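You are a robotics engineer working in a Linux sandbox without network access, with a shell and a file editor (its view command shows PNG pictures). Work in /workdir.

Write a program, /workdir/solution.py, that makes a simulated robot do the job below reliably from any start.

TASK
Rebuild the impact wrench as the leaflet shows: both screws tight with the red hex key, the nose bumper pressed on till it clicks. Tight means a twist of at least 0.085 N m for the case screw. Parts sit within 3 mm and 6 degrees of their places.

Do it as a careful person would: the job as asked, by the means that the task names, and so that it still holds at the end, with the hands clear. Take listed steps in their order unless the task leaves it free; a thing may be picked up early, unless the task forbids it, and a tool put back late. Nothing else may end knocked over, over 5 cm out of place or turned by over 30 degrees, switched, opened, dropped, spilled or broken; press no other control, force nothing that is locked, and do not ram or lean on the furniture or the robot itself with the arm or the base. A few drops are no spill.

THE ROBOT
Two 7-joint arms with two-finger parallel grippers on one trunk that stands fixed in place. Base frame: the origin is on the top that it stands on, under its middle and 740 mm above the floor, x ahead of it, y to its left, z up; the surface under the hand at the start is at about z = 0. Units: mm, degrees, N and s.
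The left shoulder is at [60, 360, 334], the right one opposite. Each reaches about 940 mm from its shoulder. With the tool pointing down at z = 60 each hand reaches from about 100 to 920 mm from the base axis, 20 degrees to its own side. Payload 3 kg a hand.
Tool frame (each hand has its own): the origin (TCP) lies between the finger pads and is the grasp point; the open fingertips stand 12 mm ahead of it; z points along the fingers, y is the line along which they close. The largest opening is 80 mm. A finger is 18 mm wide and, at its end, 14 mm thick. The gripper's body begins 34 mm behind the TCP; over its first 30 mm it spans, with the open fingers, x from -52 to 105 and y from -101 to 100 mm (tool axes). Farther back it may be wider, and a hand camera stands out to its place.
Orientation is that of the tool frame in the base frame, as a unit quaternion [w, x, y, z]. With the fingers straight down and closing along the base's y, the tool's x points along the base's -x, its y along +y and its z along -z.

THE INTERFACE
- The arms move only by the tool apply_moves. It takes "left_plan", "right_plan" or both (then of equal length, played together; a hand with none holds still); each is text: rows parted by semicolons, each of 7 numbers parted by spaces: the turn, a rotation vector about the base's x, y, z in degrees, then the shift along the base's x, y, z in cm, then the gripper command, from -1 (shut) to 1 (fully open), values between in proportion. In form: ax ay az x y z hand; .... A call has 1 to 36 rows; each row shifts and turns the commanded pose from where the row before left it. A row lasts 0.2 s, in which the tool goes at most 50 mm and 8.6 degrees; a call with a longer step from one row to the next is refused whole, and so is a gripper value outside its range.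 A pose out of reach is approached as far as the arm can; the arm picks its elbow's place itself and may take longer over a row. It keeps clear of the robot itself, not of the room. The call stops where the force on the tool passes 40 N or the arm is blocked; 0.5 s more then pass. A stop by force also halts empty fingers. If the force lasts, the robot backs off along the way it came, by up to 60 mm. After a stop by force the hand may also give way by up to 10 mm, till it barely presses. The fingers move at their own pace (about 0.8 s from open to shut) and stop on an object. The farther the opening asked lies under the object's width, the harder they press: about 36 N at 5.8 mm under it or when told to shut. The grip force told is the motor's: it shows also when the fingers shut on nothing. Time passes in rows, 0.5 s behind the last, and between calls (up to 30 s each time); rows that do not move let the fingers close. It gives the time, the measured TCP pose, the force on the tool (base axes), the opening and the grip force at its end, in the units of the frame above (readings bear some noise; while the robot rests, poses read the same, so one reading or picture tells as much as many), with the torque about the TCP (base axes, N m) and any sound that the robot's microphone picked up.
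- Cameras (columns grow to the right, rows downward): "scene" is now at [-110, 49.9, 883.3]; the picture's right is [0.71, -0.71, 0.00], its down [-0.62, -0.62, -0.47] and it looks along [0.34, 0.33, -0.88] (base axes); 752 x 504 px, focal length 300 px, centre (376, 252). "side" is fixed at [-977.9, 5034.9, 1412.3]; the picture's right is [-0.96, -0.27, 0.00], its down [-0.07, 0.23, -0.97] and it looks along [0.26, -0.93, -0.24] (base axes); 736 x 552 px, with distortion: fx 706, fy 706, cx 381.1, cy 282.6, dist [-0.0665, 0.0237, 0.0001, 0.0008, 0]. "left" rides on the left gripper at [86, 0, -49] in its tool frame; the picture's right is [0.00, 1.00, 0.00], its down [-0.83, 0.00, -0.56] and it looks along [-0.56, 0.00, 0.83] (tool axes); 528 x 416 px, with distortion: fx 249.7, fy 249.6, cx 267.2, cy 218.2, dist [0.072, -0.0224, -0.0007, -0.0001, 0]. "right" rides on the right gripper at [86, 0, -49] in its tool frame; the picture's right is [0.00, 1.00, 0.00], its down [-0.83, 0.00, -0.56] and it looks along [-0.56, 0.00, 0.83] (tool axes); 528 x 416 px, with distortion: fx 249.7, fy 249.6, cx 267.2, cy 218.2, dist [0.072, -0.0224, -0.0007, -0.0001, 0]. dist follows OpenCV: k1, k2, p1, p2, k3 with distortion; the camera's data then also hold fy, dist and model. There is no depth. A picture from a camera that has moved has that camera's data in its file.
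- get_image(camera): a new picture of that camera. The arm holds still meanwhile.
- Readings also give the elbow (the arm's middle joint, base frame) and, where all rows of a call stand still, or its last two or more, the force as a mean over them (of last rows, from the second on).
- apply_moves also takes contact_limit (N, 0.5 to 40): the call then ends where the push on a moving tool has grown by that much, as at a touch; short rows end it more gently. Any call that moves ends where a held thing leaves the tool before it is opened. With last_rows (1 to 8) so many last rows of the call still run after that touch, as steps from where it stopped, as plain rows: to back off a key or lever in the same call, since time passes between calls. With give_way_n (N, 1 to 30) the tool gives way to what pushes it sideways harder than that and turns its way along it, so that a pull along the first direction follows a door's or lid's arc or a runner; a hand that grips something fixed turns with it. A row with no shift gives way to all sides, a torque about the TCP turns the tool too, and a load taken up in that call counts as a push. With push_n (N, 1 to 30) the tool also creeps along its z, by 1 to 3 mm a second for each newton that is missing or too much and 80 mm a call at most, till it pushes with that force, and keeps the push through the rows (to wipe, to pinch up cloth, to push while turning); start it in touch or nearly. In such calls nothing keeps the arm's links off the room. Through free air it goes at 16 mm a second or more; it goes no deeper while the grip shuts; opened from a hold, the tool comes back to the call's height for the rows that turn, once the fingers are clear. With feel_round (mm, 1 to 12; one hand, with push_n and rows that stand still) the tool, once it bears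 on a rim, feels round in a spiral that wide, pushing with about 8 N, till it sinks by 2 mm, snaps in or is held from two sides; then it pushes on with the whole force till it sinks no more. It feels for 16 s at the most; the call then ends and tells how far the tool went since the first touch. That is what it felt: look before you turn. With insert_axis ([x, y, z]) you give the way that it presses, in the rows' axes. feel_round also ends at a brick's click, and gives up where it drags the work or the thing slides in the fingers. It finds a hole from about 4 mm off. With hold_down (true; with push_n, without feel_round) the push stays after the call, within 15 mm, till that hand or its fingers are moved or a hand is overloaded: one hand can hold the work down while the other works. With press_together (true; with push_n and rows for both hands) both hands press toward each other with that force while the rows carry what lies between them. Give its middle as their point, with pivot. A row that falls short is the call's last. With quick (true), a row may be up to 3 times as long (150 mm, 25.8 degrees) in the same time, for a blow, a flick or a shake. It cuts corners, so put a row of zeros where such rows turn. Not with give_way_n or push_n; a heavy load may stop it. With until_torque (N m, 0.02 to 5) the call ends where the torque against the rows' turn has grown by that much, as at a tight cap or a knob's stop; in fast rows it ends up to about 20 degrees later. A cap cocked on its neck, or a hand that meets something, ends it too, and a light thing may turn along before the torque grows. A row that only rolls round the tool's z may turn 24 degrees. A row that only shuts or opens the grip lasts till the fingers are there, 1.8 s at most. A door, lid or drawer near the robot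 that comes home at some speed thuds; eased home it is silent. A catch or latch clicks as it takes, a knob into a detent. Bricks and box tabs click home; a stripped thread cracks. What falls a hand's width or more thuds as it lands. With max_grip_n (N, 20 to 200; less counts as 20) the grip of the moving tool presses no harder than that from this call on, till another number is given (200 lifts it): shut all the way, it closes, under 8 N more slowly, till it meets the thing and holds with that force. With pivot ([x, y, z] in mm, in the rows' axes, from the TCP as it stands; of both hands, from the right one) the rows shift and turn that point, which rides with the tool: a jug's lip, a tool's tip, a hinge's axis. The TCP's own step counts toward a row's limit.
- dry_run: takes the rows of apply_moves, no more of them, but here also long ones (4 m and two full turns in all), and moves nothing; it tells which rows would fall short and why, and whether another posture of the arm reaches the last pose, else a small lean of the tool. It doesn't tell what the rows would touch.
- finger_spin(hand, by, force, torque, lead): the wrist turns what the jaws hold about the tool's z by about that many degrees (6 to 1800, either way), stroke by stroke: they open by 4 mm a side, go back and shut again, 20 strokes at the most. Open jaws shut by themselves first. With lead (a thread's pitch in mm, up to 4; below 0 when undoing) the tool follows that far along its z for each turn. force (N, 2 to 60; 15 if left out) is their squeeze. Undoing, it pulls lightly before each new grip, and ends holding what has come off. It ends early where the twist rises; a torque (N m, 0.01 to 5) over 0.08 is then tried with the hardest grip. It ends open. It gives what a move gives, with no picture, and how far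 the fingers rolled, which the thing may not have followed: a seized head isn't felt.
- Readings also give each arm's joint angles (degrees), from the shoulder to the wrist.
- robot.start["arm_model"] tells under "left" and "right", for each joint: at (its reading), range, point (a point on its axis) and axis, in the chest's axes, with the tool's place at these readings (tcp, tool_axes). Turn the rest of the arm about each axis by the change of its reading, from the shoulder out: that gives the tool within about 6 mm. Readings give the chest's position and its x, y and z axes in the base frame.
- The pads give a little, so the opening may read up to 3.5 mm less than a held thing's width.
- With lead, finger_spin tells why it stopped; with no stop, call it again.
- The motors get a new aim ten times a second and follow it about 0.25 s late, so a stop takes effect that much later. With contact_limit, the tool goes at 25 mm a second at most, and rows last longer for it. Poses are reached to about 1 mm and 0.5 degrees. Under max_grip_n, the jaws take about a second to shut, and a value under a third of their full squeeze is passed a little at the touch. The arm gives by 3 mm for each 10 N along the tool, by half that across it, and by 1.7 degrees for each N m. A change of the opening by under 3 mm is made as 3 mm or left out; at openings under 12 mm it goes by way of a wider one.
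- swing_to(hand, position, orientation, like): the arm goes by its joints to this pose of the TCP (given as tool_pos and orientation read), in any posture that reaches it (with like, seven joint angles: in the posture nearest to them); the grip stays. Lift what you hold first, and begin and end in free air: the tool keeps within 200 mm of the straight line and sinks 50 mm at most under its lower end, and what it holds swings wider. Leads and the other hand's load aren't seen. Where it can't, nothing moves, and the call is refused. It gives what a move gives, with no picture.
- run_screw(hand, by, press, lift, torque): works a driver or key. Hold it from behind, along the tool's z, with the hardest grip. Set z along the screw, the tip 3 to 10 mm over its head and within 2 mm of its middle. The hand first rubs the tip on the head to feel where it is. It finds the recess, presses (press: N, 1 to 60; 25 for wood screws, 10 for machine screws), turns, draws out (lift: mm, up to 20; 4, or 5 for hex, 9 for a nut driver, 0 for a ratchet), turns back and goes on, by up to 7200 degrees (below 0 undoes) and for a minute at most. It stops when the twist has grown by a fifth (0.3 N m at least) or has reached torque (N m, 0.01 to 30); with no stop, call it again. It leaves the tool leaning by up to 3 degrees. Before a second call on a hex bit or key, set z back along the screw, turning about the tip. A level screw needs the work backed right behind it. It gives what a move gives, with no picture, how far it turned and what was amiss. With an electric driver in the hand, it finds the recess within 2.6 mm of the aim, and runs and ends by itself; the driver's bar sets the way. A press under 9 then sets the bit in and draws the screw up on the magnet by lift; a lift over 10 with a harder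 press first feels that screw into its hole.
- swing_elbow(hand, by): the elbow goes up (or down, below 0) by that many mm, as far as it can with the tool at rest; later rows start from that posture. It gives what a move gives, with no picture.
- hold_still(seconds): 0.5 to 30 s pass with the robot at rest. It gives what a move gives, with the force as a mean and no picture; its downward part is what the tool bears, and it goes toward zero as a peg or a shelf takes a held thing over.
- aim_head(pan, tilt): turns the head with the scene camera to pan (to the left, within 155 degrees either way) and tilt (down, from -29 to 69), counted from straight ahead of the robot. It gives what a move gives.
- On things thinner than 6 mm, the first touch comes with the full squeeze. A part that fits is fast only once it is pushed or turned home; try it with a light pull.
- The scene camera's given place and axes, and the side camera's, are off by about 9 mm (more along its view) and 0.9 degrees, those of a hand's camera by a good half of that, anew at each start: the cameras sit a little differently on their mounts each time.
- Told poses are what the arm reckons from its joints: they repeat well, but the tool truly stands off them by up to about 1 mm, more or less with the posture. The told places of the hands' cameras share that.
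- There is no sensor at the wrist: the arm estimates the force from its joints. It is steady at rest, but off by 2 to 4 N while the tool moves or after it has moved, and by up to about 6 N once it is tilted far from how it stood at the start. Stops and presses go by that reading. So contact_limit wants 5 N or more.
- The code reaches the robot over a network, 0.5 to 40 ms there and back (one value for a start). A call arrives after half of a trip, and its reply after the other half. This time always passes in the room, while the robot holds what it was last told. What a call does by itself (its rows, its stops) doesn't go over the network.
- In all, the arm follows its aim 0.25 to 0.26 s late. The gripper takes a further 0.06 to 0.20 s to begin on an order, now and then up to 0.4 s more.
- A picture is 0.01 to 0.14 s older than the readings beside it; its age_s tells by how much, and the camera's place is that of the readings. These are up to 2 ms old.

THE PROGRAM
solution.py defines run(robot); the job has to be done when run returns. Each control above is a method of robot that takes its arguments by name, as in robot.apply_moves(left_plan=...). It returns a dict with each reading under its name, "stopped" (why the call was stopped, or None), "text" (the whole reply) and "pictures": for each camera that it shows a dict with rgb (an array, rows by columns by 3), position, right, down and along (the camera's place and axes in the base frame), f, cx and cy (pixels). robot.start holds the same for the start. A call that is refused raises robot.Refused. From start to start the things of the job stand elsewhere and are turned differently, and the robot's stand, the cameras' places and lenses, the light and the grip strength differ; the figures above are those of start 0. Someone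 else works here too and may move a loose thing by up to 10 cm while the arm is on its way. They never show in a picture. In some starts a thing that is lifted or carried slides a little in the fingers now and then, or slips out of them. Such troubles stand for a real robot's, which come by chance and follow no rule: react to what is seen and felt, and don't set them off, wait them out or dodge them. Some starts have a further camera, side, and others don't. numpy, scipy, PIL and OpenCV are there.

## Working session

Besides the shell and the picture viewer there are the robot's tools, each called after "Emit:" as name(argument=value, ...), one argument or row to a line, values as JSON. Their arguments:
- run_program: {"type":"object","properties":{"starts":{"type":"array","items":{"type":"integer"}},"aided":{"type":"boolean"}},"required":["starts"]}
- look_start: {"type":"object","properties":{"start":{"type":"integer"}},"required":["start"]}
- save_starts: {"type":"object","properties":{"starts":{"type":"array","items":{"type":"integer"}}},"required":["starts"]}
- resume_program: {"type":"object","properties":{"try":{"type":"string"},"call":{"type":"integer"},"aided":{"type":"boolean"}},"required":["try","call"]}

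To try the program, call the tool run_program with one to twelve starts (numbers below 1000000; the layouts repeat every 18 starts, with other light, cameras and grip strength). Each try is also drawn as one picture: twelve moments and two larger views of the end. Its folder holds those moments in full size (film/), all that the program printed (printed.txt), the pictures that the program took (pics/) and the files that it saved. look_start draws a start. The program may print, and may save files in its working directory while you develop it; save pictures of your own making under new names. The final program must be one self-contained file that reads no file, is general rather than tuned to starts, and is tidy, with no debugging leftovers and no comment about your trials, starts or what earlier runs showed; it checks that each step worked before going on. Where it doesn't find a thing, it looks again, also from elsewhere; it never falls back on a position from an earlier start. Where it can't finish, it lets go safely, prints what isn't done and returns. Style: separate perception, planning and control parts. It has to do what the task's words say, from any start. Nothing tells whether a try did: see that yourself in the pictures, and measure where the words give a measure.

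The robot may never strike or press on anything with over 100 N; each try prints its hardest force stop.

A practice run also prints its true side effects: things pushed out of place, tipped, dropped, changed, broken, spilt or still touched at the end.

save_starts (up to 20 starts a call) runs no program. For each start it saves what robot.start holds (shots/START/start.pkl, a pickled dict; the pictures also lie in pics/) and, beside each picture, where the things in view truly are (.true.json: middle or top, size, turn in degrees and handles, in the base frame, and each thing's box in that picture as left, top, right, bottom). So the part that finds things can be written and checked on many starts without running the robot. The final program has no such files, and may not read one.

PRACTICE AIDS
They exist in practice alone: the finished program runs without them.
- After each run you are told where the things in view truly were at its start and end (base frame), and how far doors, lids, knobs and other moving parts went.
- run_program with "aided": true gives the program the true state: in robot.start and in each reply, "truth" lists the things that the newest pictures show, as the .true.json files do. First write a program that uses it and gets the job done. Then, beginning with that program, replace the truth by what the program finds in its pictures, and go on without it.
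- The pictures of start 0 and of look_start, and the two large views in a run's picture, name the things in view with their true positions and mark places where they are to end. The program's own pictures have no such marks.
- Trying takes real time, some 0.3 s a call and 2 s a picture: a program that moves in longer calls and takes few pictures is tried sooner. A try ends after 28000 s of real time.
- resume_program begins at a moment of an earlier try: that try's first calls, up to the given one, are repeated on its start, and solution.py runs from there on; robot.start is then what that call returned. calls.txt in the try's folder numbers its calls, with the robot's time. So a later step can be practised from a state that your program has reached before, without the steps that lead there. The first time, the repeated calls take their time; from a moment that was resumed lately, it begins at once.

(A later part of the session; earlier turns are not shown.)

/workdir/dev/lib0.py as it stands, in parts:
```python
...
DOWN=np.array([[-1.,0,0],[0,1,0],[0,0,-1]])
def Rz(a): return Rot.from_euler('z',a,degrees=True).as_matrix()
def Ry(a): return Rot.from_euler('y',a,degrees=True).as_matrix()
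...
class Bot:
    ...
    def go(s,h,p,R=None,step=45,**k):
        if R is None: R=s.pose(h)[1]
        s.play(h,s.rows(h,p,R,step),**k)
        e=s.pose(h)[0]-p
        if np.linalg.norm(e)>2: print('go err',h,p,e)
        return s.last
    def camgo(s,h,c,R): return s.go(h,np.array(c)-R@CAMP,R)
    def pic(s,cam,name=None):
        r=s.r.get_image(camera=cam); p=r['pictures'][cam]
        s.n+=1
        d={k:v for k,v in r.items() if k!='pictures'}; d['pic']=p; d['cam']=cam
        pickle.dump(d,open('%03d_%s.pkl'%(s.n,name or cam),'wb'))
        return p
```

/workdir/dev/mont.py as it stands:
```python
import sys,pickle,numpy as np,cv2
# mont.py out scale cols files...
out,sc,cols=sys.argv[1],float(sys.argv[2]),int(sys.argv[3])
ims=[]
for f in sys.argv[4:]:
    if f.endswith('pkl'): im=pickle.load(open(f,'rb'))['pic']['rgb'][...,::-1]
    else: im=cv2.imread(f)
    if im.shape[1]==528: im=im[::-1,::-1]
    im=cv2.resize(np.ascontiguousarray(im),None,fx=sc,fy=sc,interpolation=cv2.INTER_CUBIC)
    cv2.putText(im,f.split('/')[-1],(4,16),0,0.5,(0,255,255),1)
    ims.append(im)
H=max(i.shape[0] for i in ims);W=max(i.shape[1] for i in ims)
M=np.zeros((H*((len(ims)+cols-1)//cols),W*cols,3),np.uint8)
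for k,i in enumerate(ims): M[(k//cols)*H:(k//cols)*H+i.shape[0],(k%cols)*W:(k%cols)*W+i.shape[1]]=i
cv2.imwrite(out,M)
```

View /workdir/m1.png

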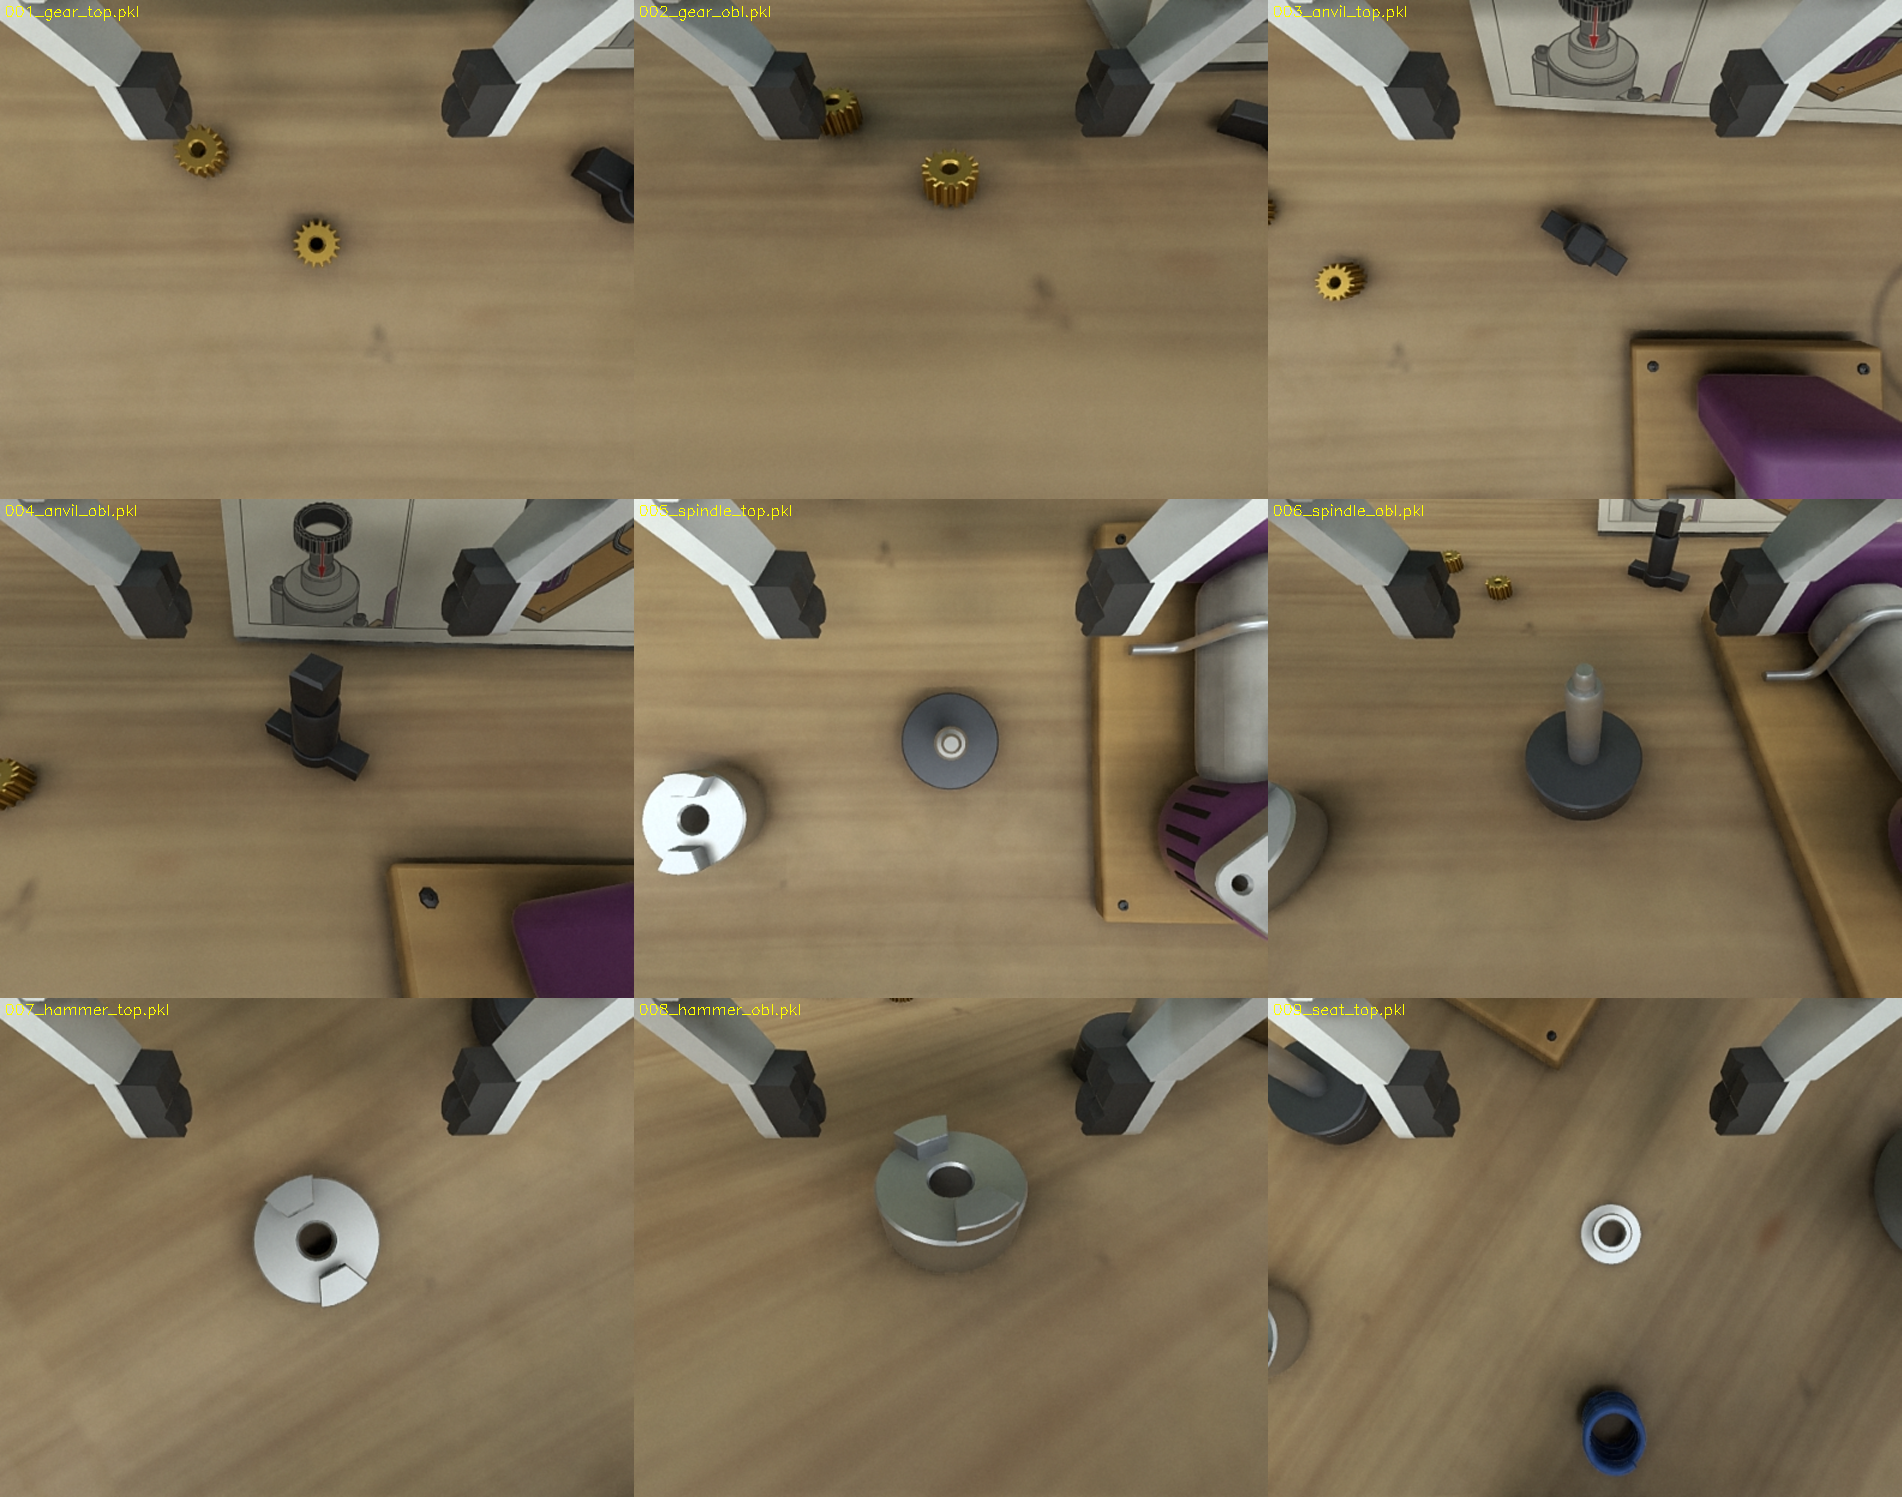

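View /workdir/m2.png

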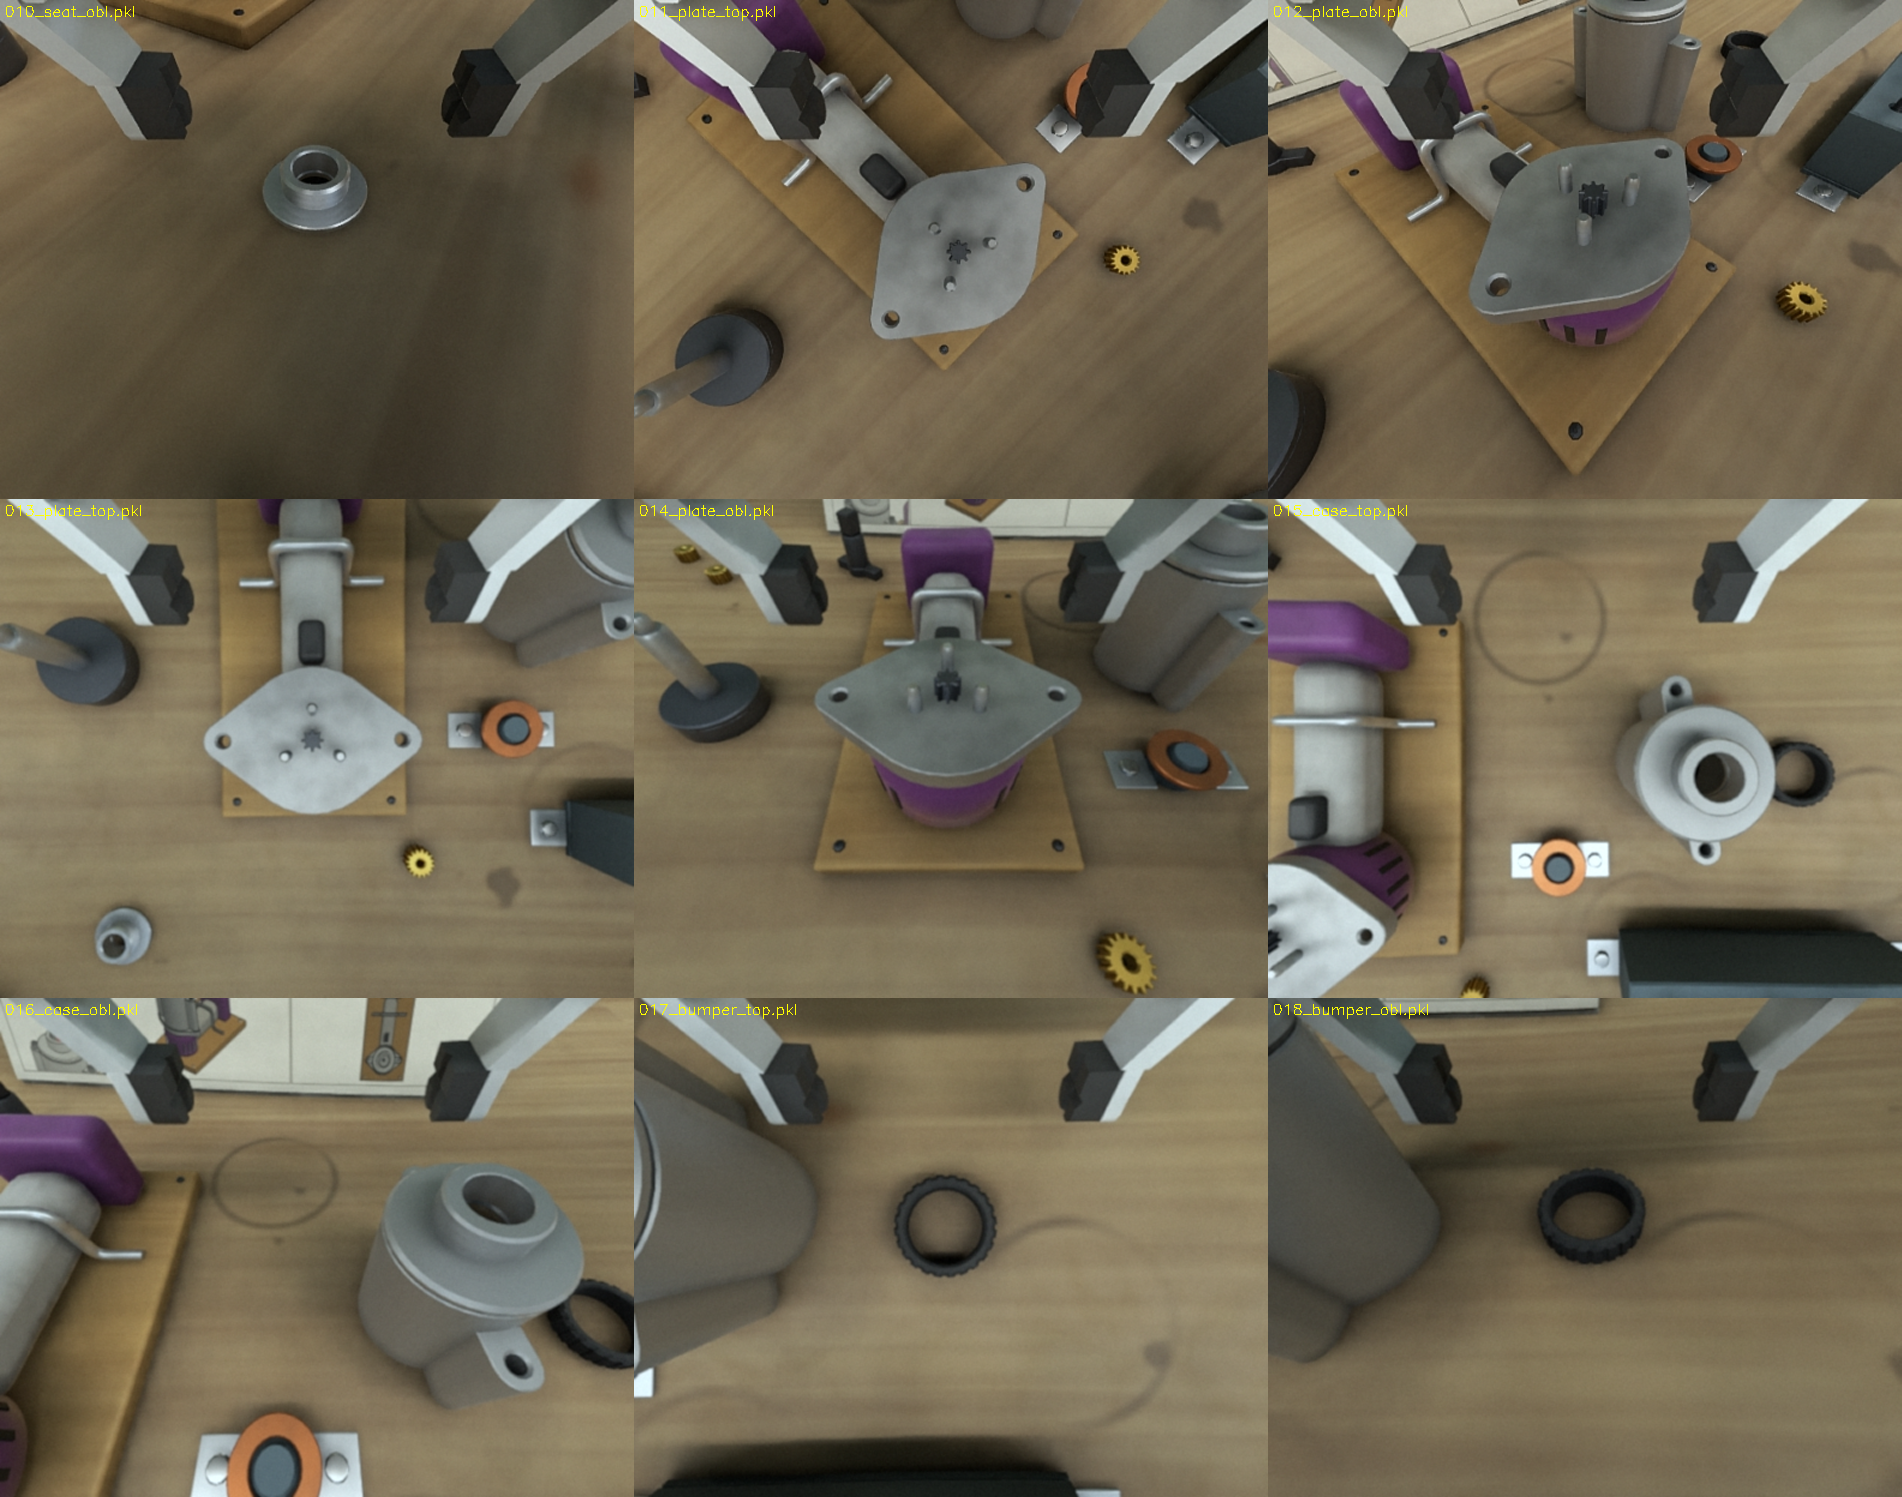

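View /workdir/runs/004_start2/film.png

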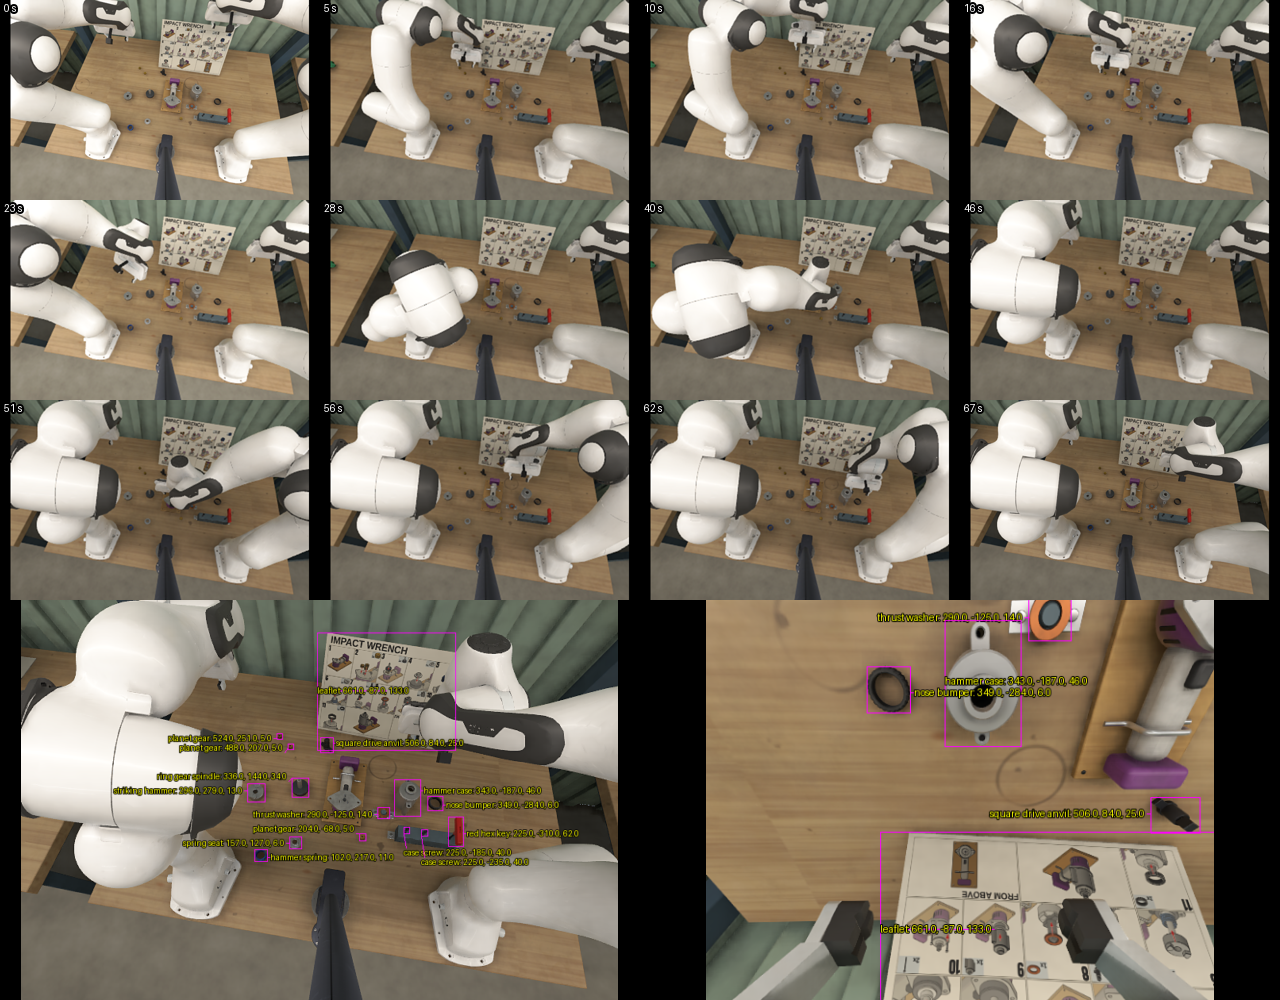

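```bash
cd /workdir; cat > dev/kin0.py <<'EOF'
import numpy as np, pickle, json, glob
from scipy.spatial.transform import Rotation as Rot
def chain(m,q):
    R=np.eye(3); t=np.zeros(3); P=[];A=[]
    for p,a,q0,qi in zip(m['point'],m['axis'],m['at'],q):
        p=np.array(p);a=np.array(a);a=a/np.linalg.norm(a)
        P.append(R@p+t);A.append(R@a)
        Q=Rot.from_rotvec(a*np.radians(qi-q0)).as_matrix()
        t=R@(p-Q@p)+t; R=R@Q
    return np.array(P),np.array(A),R@np.array(m['tcp'])+t,R@np.array(m['tool_axes']).T
np.set_printoptions(precision=3,suppress=True,linewidth=150)
for s in (0,1,2,5):
    d=pickle.load(open(f'shots/{s}/start.pkl','rb'))
    for h in ('left','right'):
        P,A,t,R=chain(d['arm_model'][h],np.zeros(7))
        if s==0: print(h,P,A,t,R,sep='\n')
        else: print(h,t,P[3],P[5],d['arm_model'][h]['range'][6], d[h+'_joint angles'])
L={}
for s in range(18):
    t=json.load(open(f'shots/{s}/pics/000_scene.true.json'))['things']
    y0=[x for x in t if x['name']=='thrust washer'][0]['centre'][1]+125
    out=[]
    for x in t:
        c=x['centre']; rl=np.hypot(c[0]-60,c[1]-360); rr=np.hypot(c[0]-60,c[1]+360)
        if x['name']!='leaflet' and not (290<rl<760 or 290<rr<760): out.append((x['name'],c[:2],int(rl),int(rr)))
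    print(s,y0,out)
EOF
python3 dev/kin0.py
```

```text
left
[[ 60.    360.      0.   ]
 [ 60.    360.      0.   ]
 [ 60.038 359.996 316.006]
 [142.499 360.008 316.021]
 [ 59.965 360.02  700.019]
 [ 59.965 360.02  700.019]
 [-28.044 360.068 807.114]]
[[ 0.  0. -1.]
 [-0.  1.  0.]
 [-0. -0. -1.]
 [-0.  1. -0.]
 [-0. -0. -1.]
 [-0.  1. -0.]
 [-0. -0. -1.]]
[-28.048 360.053 907.114]
[[ 1. -0.  0.]
 [ 0.  1.  0.]
 [-0. -0.  1.]]
right
[[  60.    -360.       0.   ]
 [  60.    -360.       0.   ]
 [  59.963 -360.015  315.994]
 [ 142.452 -360.041  315.993]
 [  59.849 -359.988  699.934]
 [  59.849 -359.988  699.934]
 [ -28.224 -359.974  806.958]]
[[ 0.  0.  1.]
 [ 0.  1.  0.]
 [-0. -0.  1.]
 [ 0.  1.  0.]
 [-0.  0.  1.]
 [ 0.  1.  0.]
 [-0.  0.  1.]]
[ -28.199 -359.989  906.958]
[[ 1.  0. -0.]
 [-0.  1.  0.]
 [ 0. -0.  1.]]
left [-27.997 359.942 907.024] [142.491 360.009 316.049] [ 59.987 360.006 700.072] [-209.0, 119.0] [24.8, 5.7, 7.3, 108.1, -0.8, 66.3, 32.4]
right [ -27.981 -360.051  906.913] [ 142.52  -359.959  315.98 ] [  60.038 -360.033  699.884] [-209.0, 119.0] [0.4, -18.8, 0.9, 145.1, 0.4, 53.9, 1.0]
left [-27.849 360.027 907.068] [142.574 360.012 316.062] [ 60.115 359.99  700.056] [-209.0, 119.0] [1.6, -12.3, 1.3, 141.4, 0.4, 50.9, 2.7]
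right [ -27.936 -360.037  907.045] [ 142.49  -359.976  316.04 ] [  60.092 -359.964  700.094] [-209.0, 119.0] [13.5, -2.2, 4.5, 116.8, 0.2, 65.5, 17.9]
left [-28.028 360.078 907.062] [142.478 359.946 316.021] [ 59.963 360.006 700.064] [-209.0, 119.0] [31.2, 18.5, 4.5, 91.2, -1.5, 70.4, 36.0]
right [ -28.161 -360.001  906.921] [ 142.455 -359.987  316.007] [  59.896 -360.028  700.005] [-209.0, 119.0] [-6.8, -26.8, 0.2, 146.5, 0.1, 60.2, -6.7]
0 150.0 [('spring seat', [292.0, 497.0], 269, 887), ('square drive anvil', [142.0, 467.0], 134, 831)]
1 -100.0 [('red hex key', [225.0, -410.0], 787, 172)]
2 0.0 []
3 0.0 []
4 100.0 [('planet gear', [267.0, 423.0], 216, 809)]
5 -100.0 [('red hex key', [225.0, -410.0], 787, 172)]
6 0.0 []
7 0.0 []
8 100.0 [('spring seat', [264.0, 419.0], 212, 805)]
9 -100.0 [('red hex key', [225.0, -410.0], 787, 172)]
10 -100.0 [('red hex key', [225.0, -410.0], 787, 172)]
11 200.0 [('ring gear spindle', [233.0, 499.0], 221, 876)]
12 0.0 []
13 -100.0 [('nose bumper', [322.0, -384.0], 788, 263), ('red hex key', [225.0, -410.0], 787, 172)]
14 50.0 []
15 -100.0 [('red hex key', [225.0, -410.0], 787, 172)]
16 -100.0 [('red hex key', [225.0, -410.0], 787, 172)]
17 -100.0 [('red hex key', [225.0, -410.0], 787, 172)]
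```

```bash
cd /workdir; cat > dev/e3.py <<'EOF'
def run(robot):
    b=Bot(robot)
    b.go('right',[420,-330,300],DOWN)
    # leaflet close-ups, left camera
    R=Ry(-40)@DOWN
    n=np.array([-0.893,0,0.45]); up=np.array([0.45,0,0.893]); o=np.array([552,-86,0.])
    b.go('left',[450,150,300],R)
    for v,ys in ((225,(84,0,-84,-168)),(135,(-168,-84,0,84,168))):
        for y in ys:
            tgt=o+up*v+[0,y,0]
            c=tgt+n*112
            b.camgo('left',c,R); b.pic('left','leaf')
    R=Ry(-30)@DOWN
    for y in (168,50,-110):
        b.camgo('left',o+up*60+[0,y,0]+n*112+[0,0,45],R); b.pic('left','leaf')
    b.go('left',[420,150,300],DOWN)
    # left camera looks at the right hand
    R=Rz(-90)@Ry(-56)@DOWN
    b.go('left',[400,150,330],Rz(-90)@DOWN)
    b.go('left',[400,40,330],R)
    b.go('right',[400,-130,260],DOWN); b.pic('left','hand')
    b.go('right',[400,-130,260],Rz(90)@DOWN); b.pic('left','hand')
    b.go('right',[400,-130,260],Rz(0)@DOWN)
    b.go('right',[400,-130,260],Rz(-90)@DOWN); b.pic('left','hand')
    b.g['right']=-0.5; b.go('right',[400,-130,260]);b.go('right',[400,-130,260]); b.pic('left','hand'); b.pic('right','fing')
    b.g['right']=-1; b.go('right',[400,-130,260]);b.go('right',[400,-130,260]); b.pic('right','fing')
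    b.g['right']=1; b.go('right',[400,-250,260],DOWN); b.pic('left','hand')
    b.go('left',[400,300,300],DOWN)
    b.go('right',[400,-400,300],DOWN)
    b.g['left']=-0.5; b.go('left',[400,300,300]); b.pic('left','fing')
    b.g['left']=-1; b.go('left',[400,300,300]); b.pic('left','fing')
    b.pic('scene')
EOF
cat dev/lib0.py dev/e3.py > solution.py
```

```text
(no output)
```

Emit:
run_program(
  starts=[2],
)

```text
start 2: the program ran to its end; ended at 52 s after 52 calls; force stops 0; side effects: none; picture: runs/005_start2/film.png
truly, at the start (base frame, mm): planet gear middle [488.0, 207.0, 5.0], turned 170.0 degrees; planet gear middle [204.0, -68.0, 5.0], turned -76.0 degrees; planet gear middle [524.0, 251.0, 5.0], turned -5.0 degrees; ring gear spindle middle [336.0, 144.0, 34.0], turned -145.0 degrees; spring seat middle [157.0, 127.0, 6.0], turned 157.0 degrees; hammer spring middle [102.0, 217.0, 11.0], turned -16.0 degrees; striking hammer middle [296.0, 279.0, 13.0], turned 177.0 degrees; square drive anvil middle [506.0, 84.0, 25.0], turned 147.0 degrees; thrust washer middle [290.0, -125.0, 14.0], turned -90.0 degrees; hammer case middle [379.0, -139.0, 46.0], turned -172.0 degrees; case screw middle [225.0, -185.0, 40.0], turned -90.0 degrees; case screw middle [225.0, -235.0, 40.0], turned -90.0 degrees; nose bumper middle [349.0, -284.0, 6.0], turned -13.0 degrees; leaflet middle [648.0, -86.0, 133.0], turned -91.0 degrees; red hex key middle [225.0, -310.0, 62.0], turned 0.0 degrees
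truly, at the end (base frame, mm): planet gear middle [488.0, 207.0, 5.0], turned 170.0 degrees; planet gear middle [204.0, -68.0, 5.0], turned -76.0 degrees; planet gear middle [524.0, 251.0, 5.0], turned -5.0 degrees; ring gear spindle middle [336.0, 144.0, 34.0], turned -145.0 degrees; spring seat middle [157.0, 127.0, 6.0], turned 157.0 degrees; hammer spring middle [102.0, 217.0, 11.0], turned -16.0 degrees; striking hammer middle [296.0, 279.0, 13.0], turned 177.0 degrees; square drive anvil middle [506.0, 84.0, 25.0], turned 147.0 degrees; thrust washer middle [290.0, -125.0, 14.0], turned -90.0 degrees; hammer case middle [379.0, -139.0, 46.0], turned -172.0 degrees; case screw middle [225.0, -185.0, 40.0], turned -90.0 degrees; case screw middle [225.0, -235.0, 40.0], turned -90.0 degrees; nose bumper middle [349.0, -284.0, 6.0], turned -13.0 degrees; red hex key middle [225.0, -310.0, 62.0], turned 0.0 degrees
go err left [ 650.61041498 -254.          269.06855672] [-1.10414983e-01  3.18000000e+01  3.14432798e-02]
go err left [ 610.11041498 -254.          188.69855672] [23.98958502 18.4        47.10144328]
go err left [ 610.11041498 -170.          188.69855672] [ 24.08958502 -65.3         47.00144328]
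go err left [610.11041498 -86.         188.69855672] [  24.08958502 -149.4          47.10144328]
go err left [610.11041498  -2.         188.69855672] [  24.08958502 -233.4          47.10144328]
go err left [ 577.96218473 -196.          149.54475521] [0.23781527 5.7        0.45524479]
```

```bash
cd /workdir; ls runs/005_start2/; python3 dev/mont.py m1.png 1.2 3 runs/005_start2/*leaf.pkl; python3 dev/mont.py m2.png 1.2 3 runs/005_start2/*hand.pkl runs/005_start2/*fing.pkl
```

```text
001_leaf.pkl
002_leaf.pkl
003_leaf.pkl
004_leaf.pkl
005_leaf.pkl
006_leaf.pkl
007_leaf.pkl
008_leaf.pkl
009_leaf.pkl
010_leaf.pkl
011_leaf.pkl
012_leaf.pkl
013_hand.pkl
014_hand.pkl
015_hand.pkl
016_hand.pkl
017_fing.pkl
018_fing.pkl
019_hand.pkl
020_fing.pkl
021_fing.pkl
022_scene.pkl
calls.txt
film
film.png
pics
printed.txt
solution.py
```

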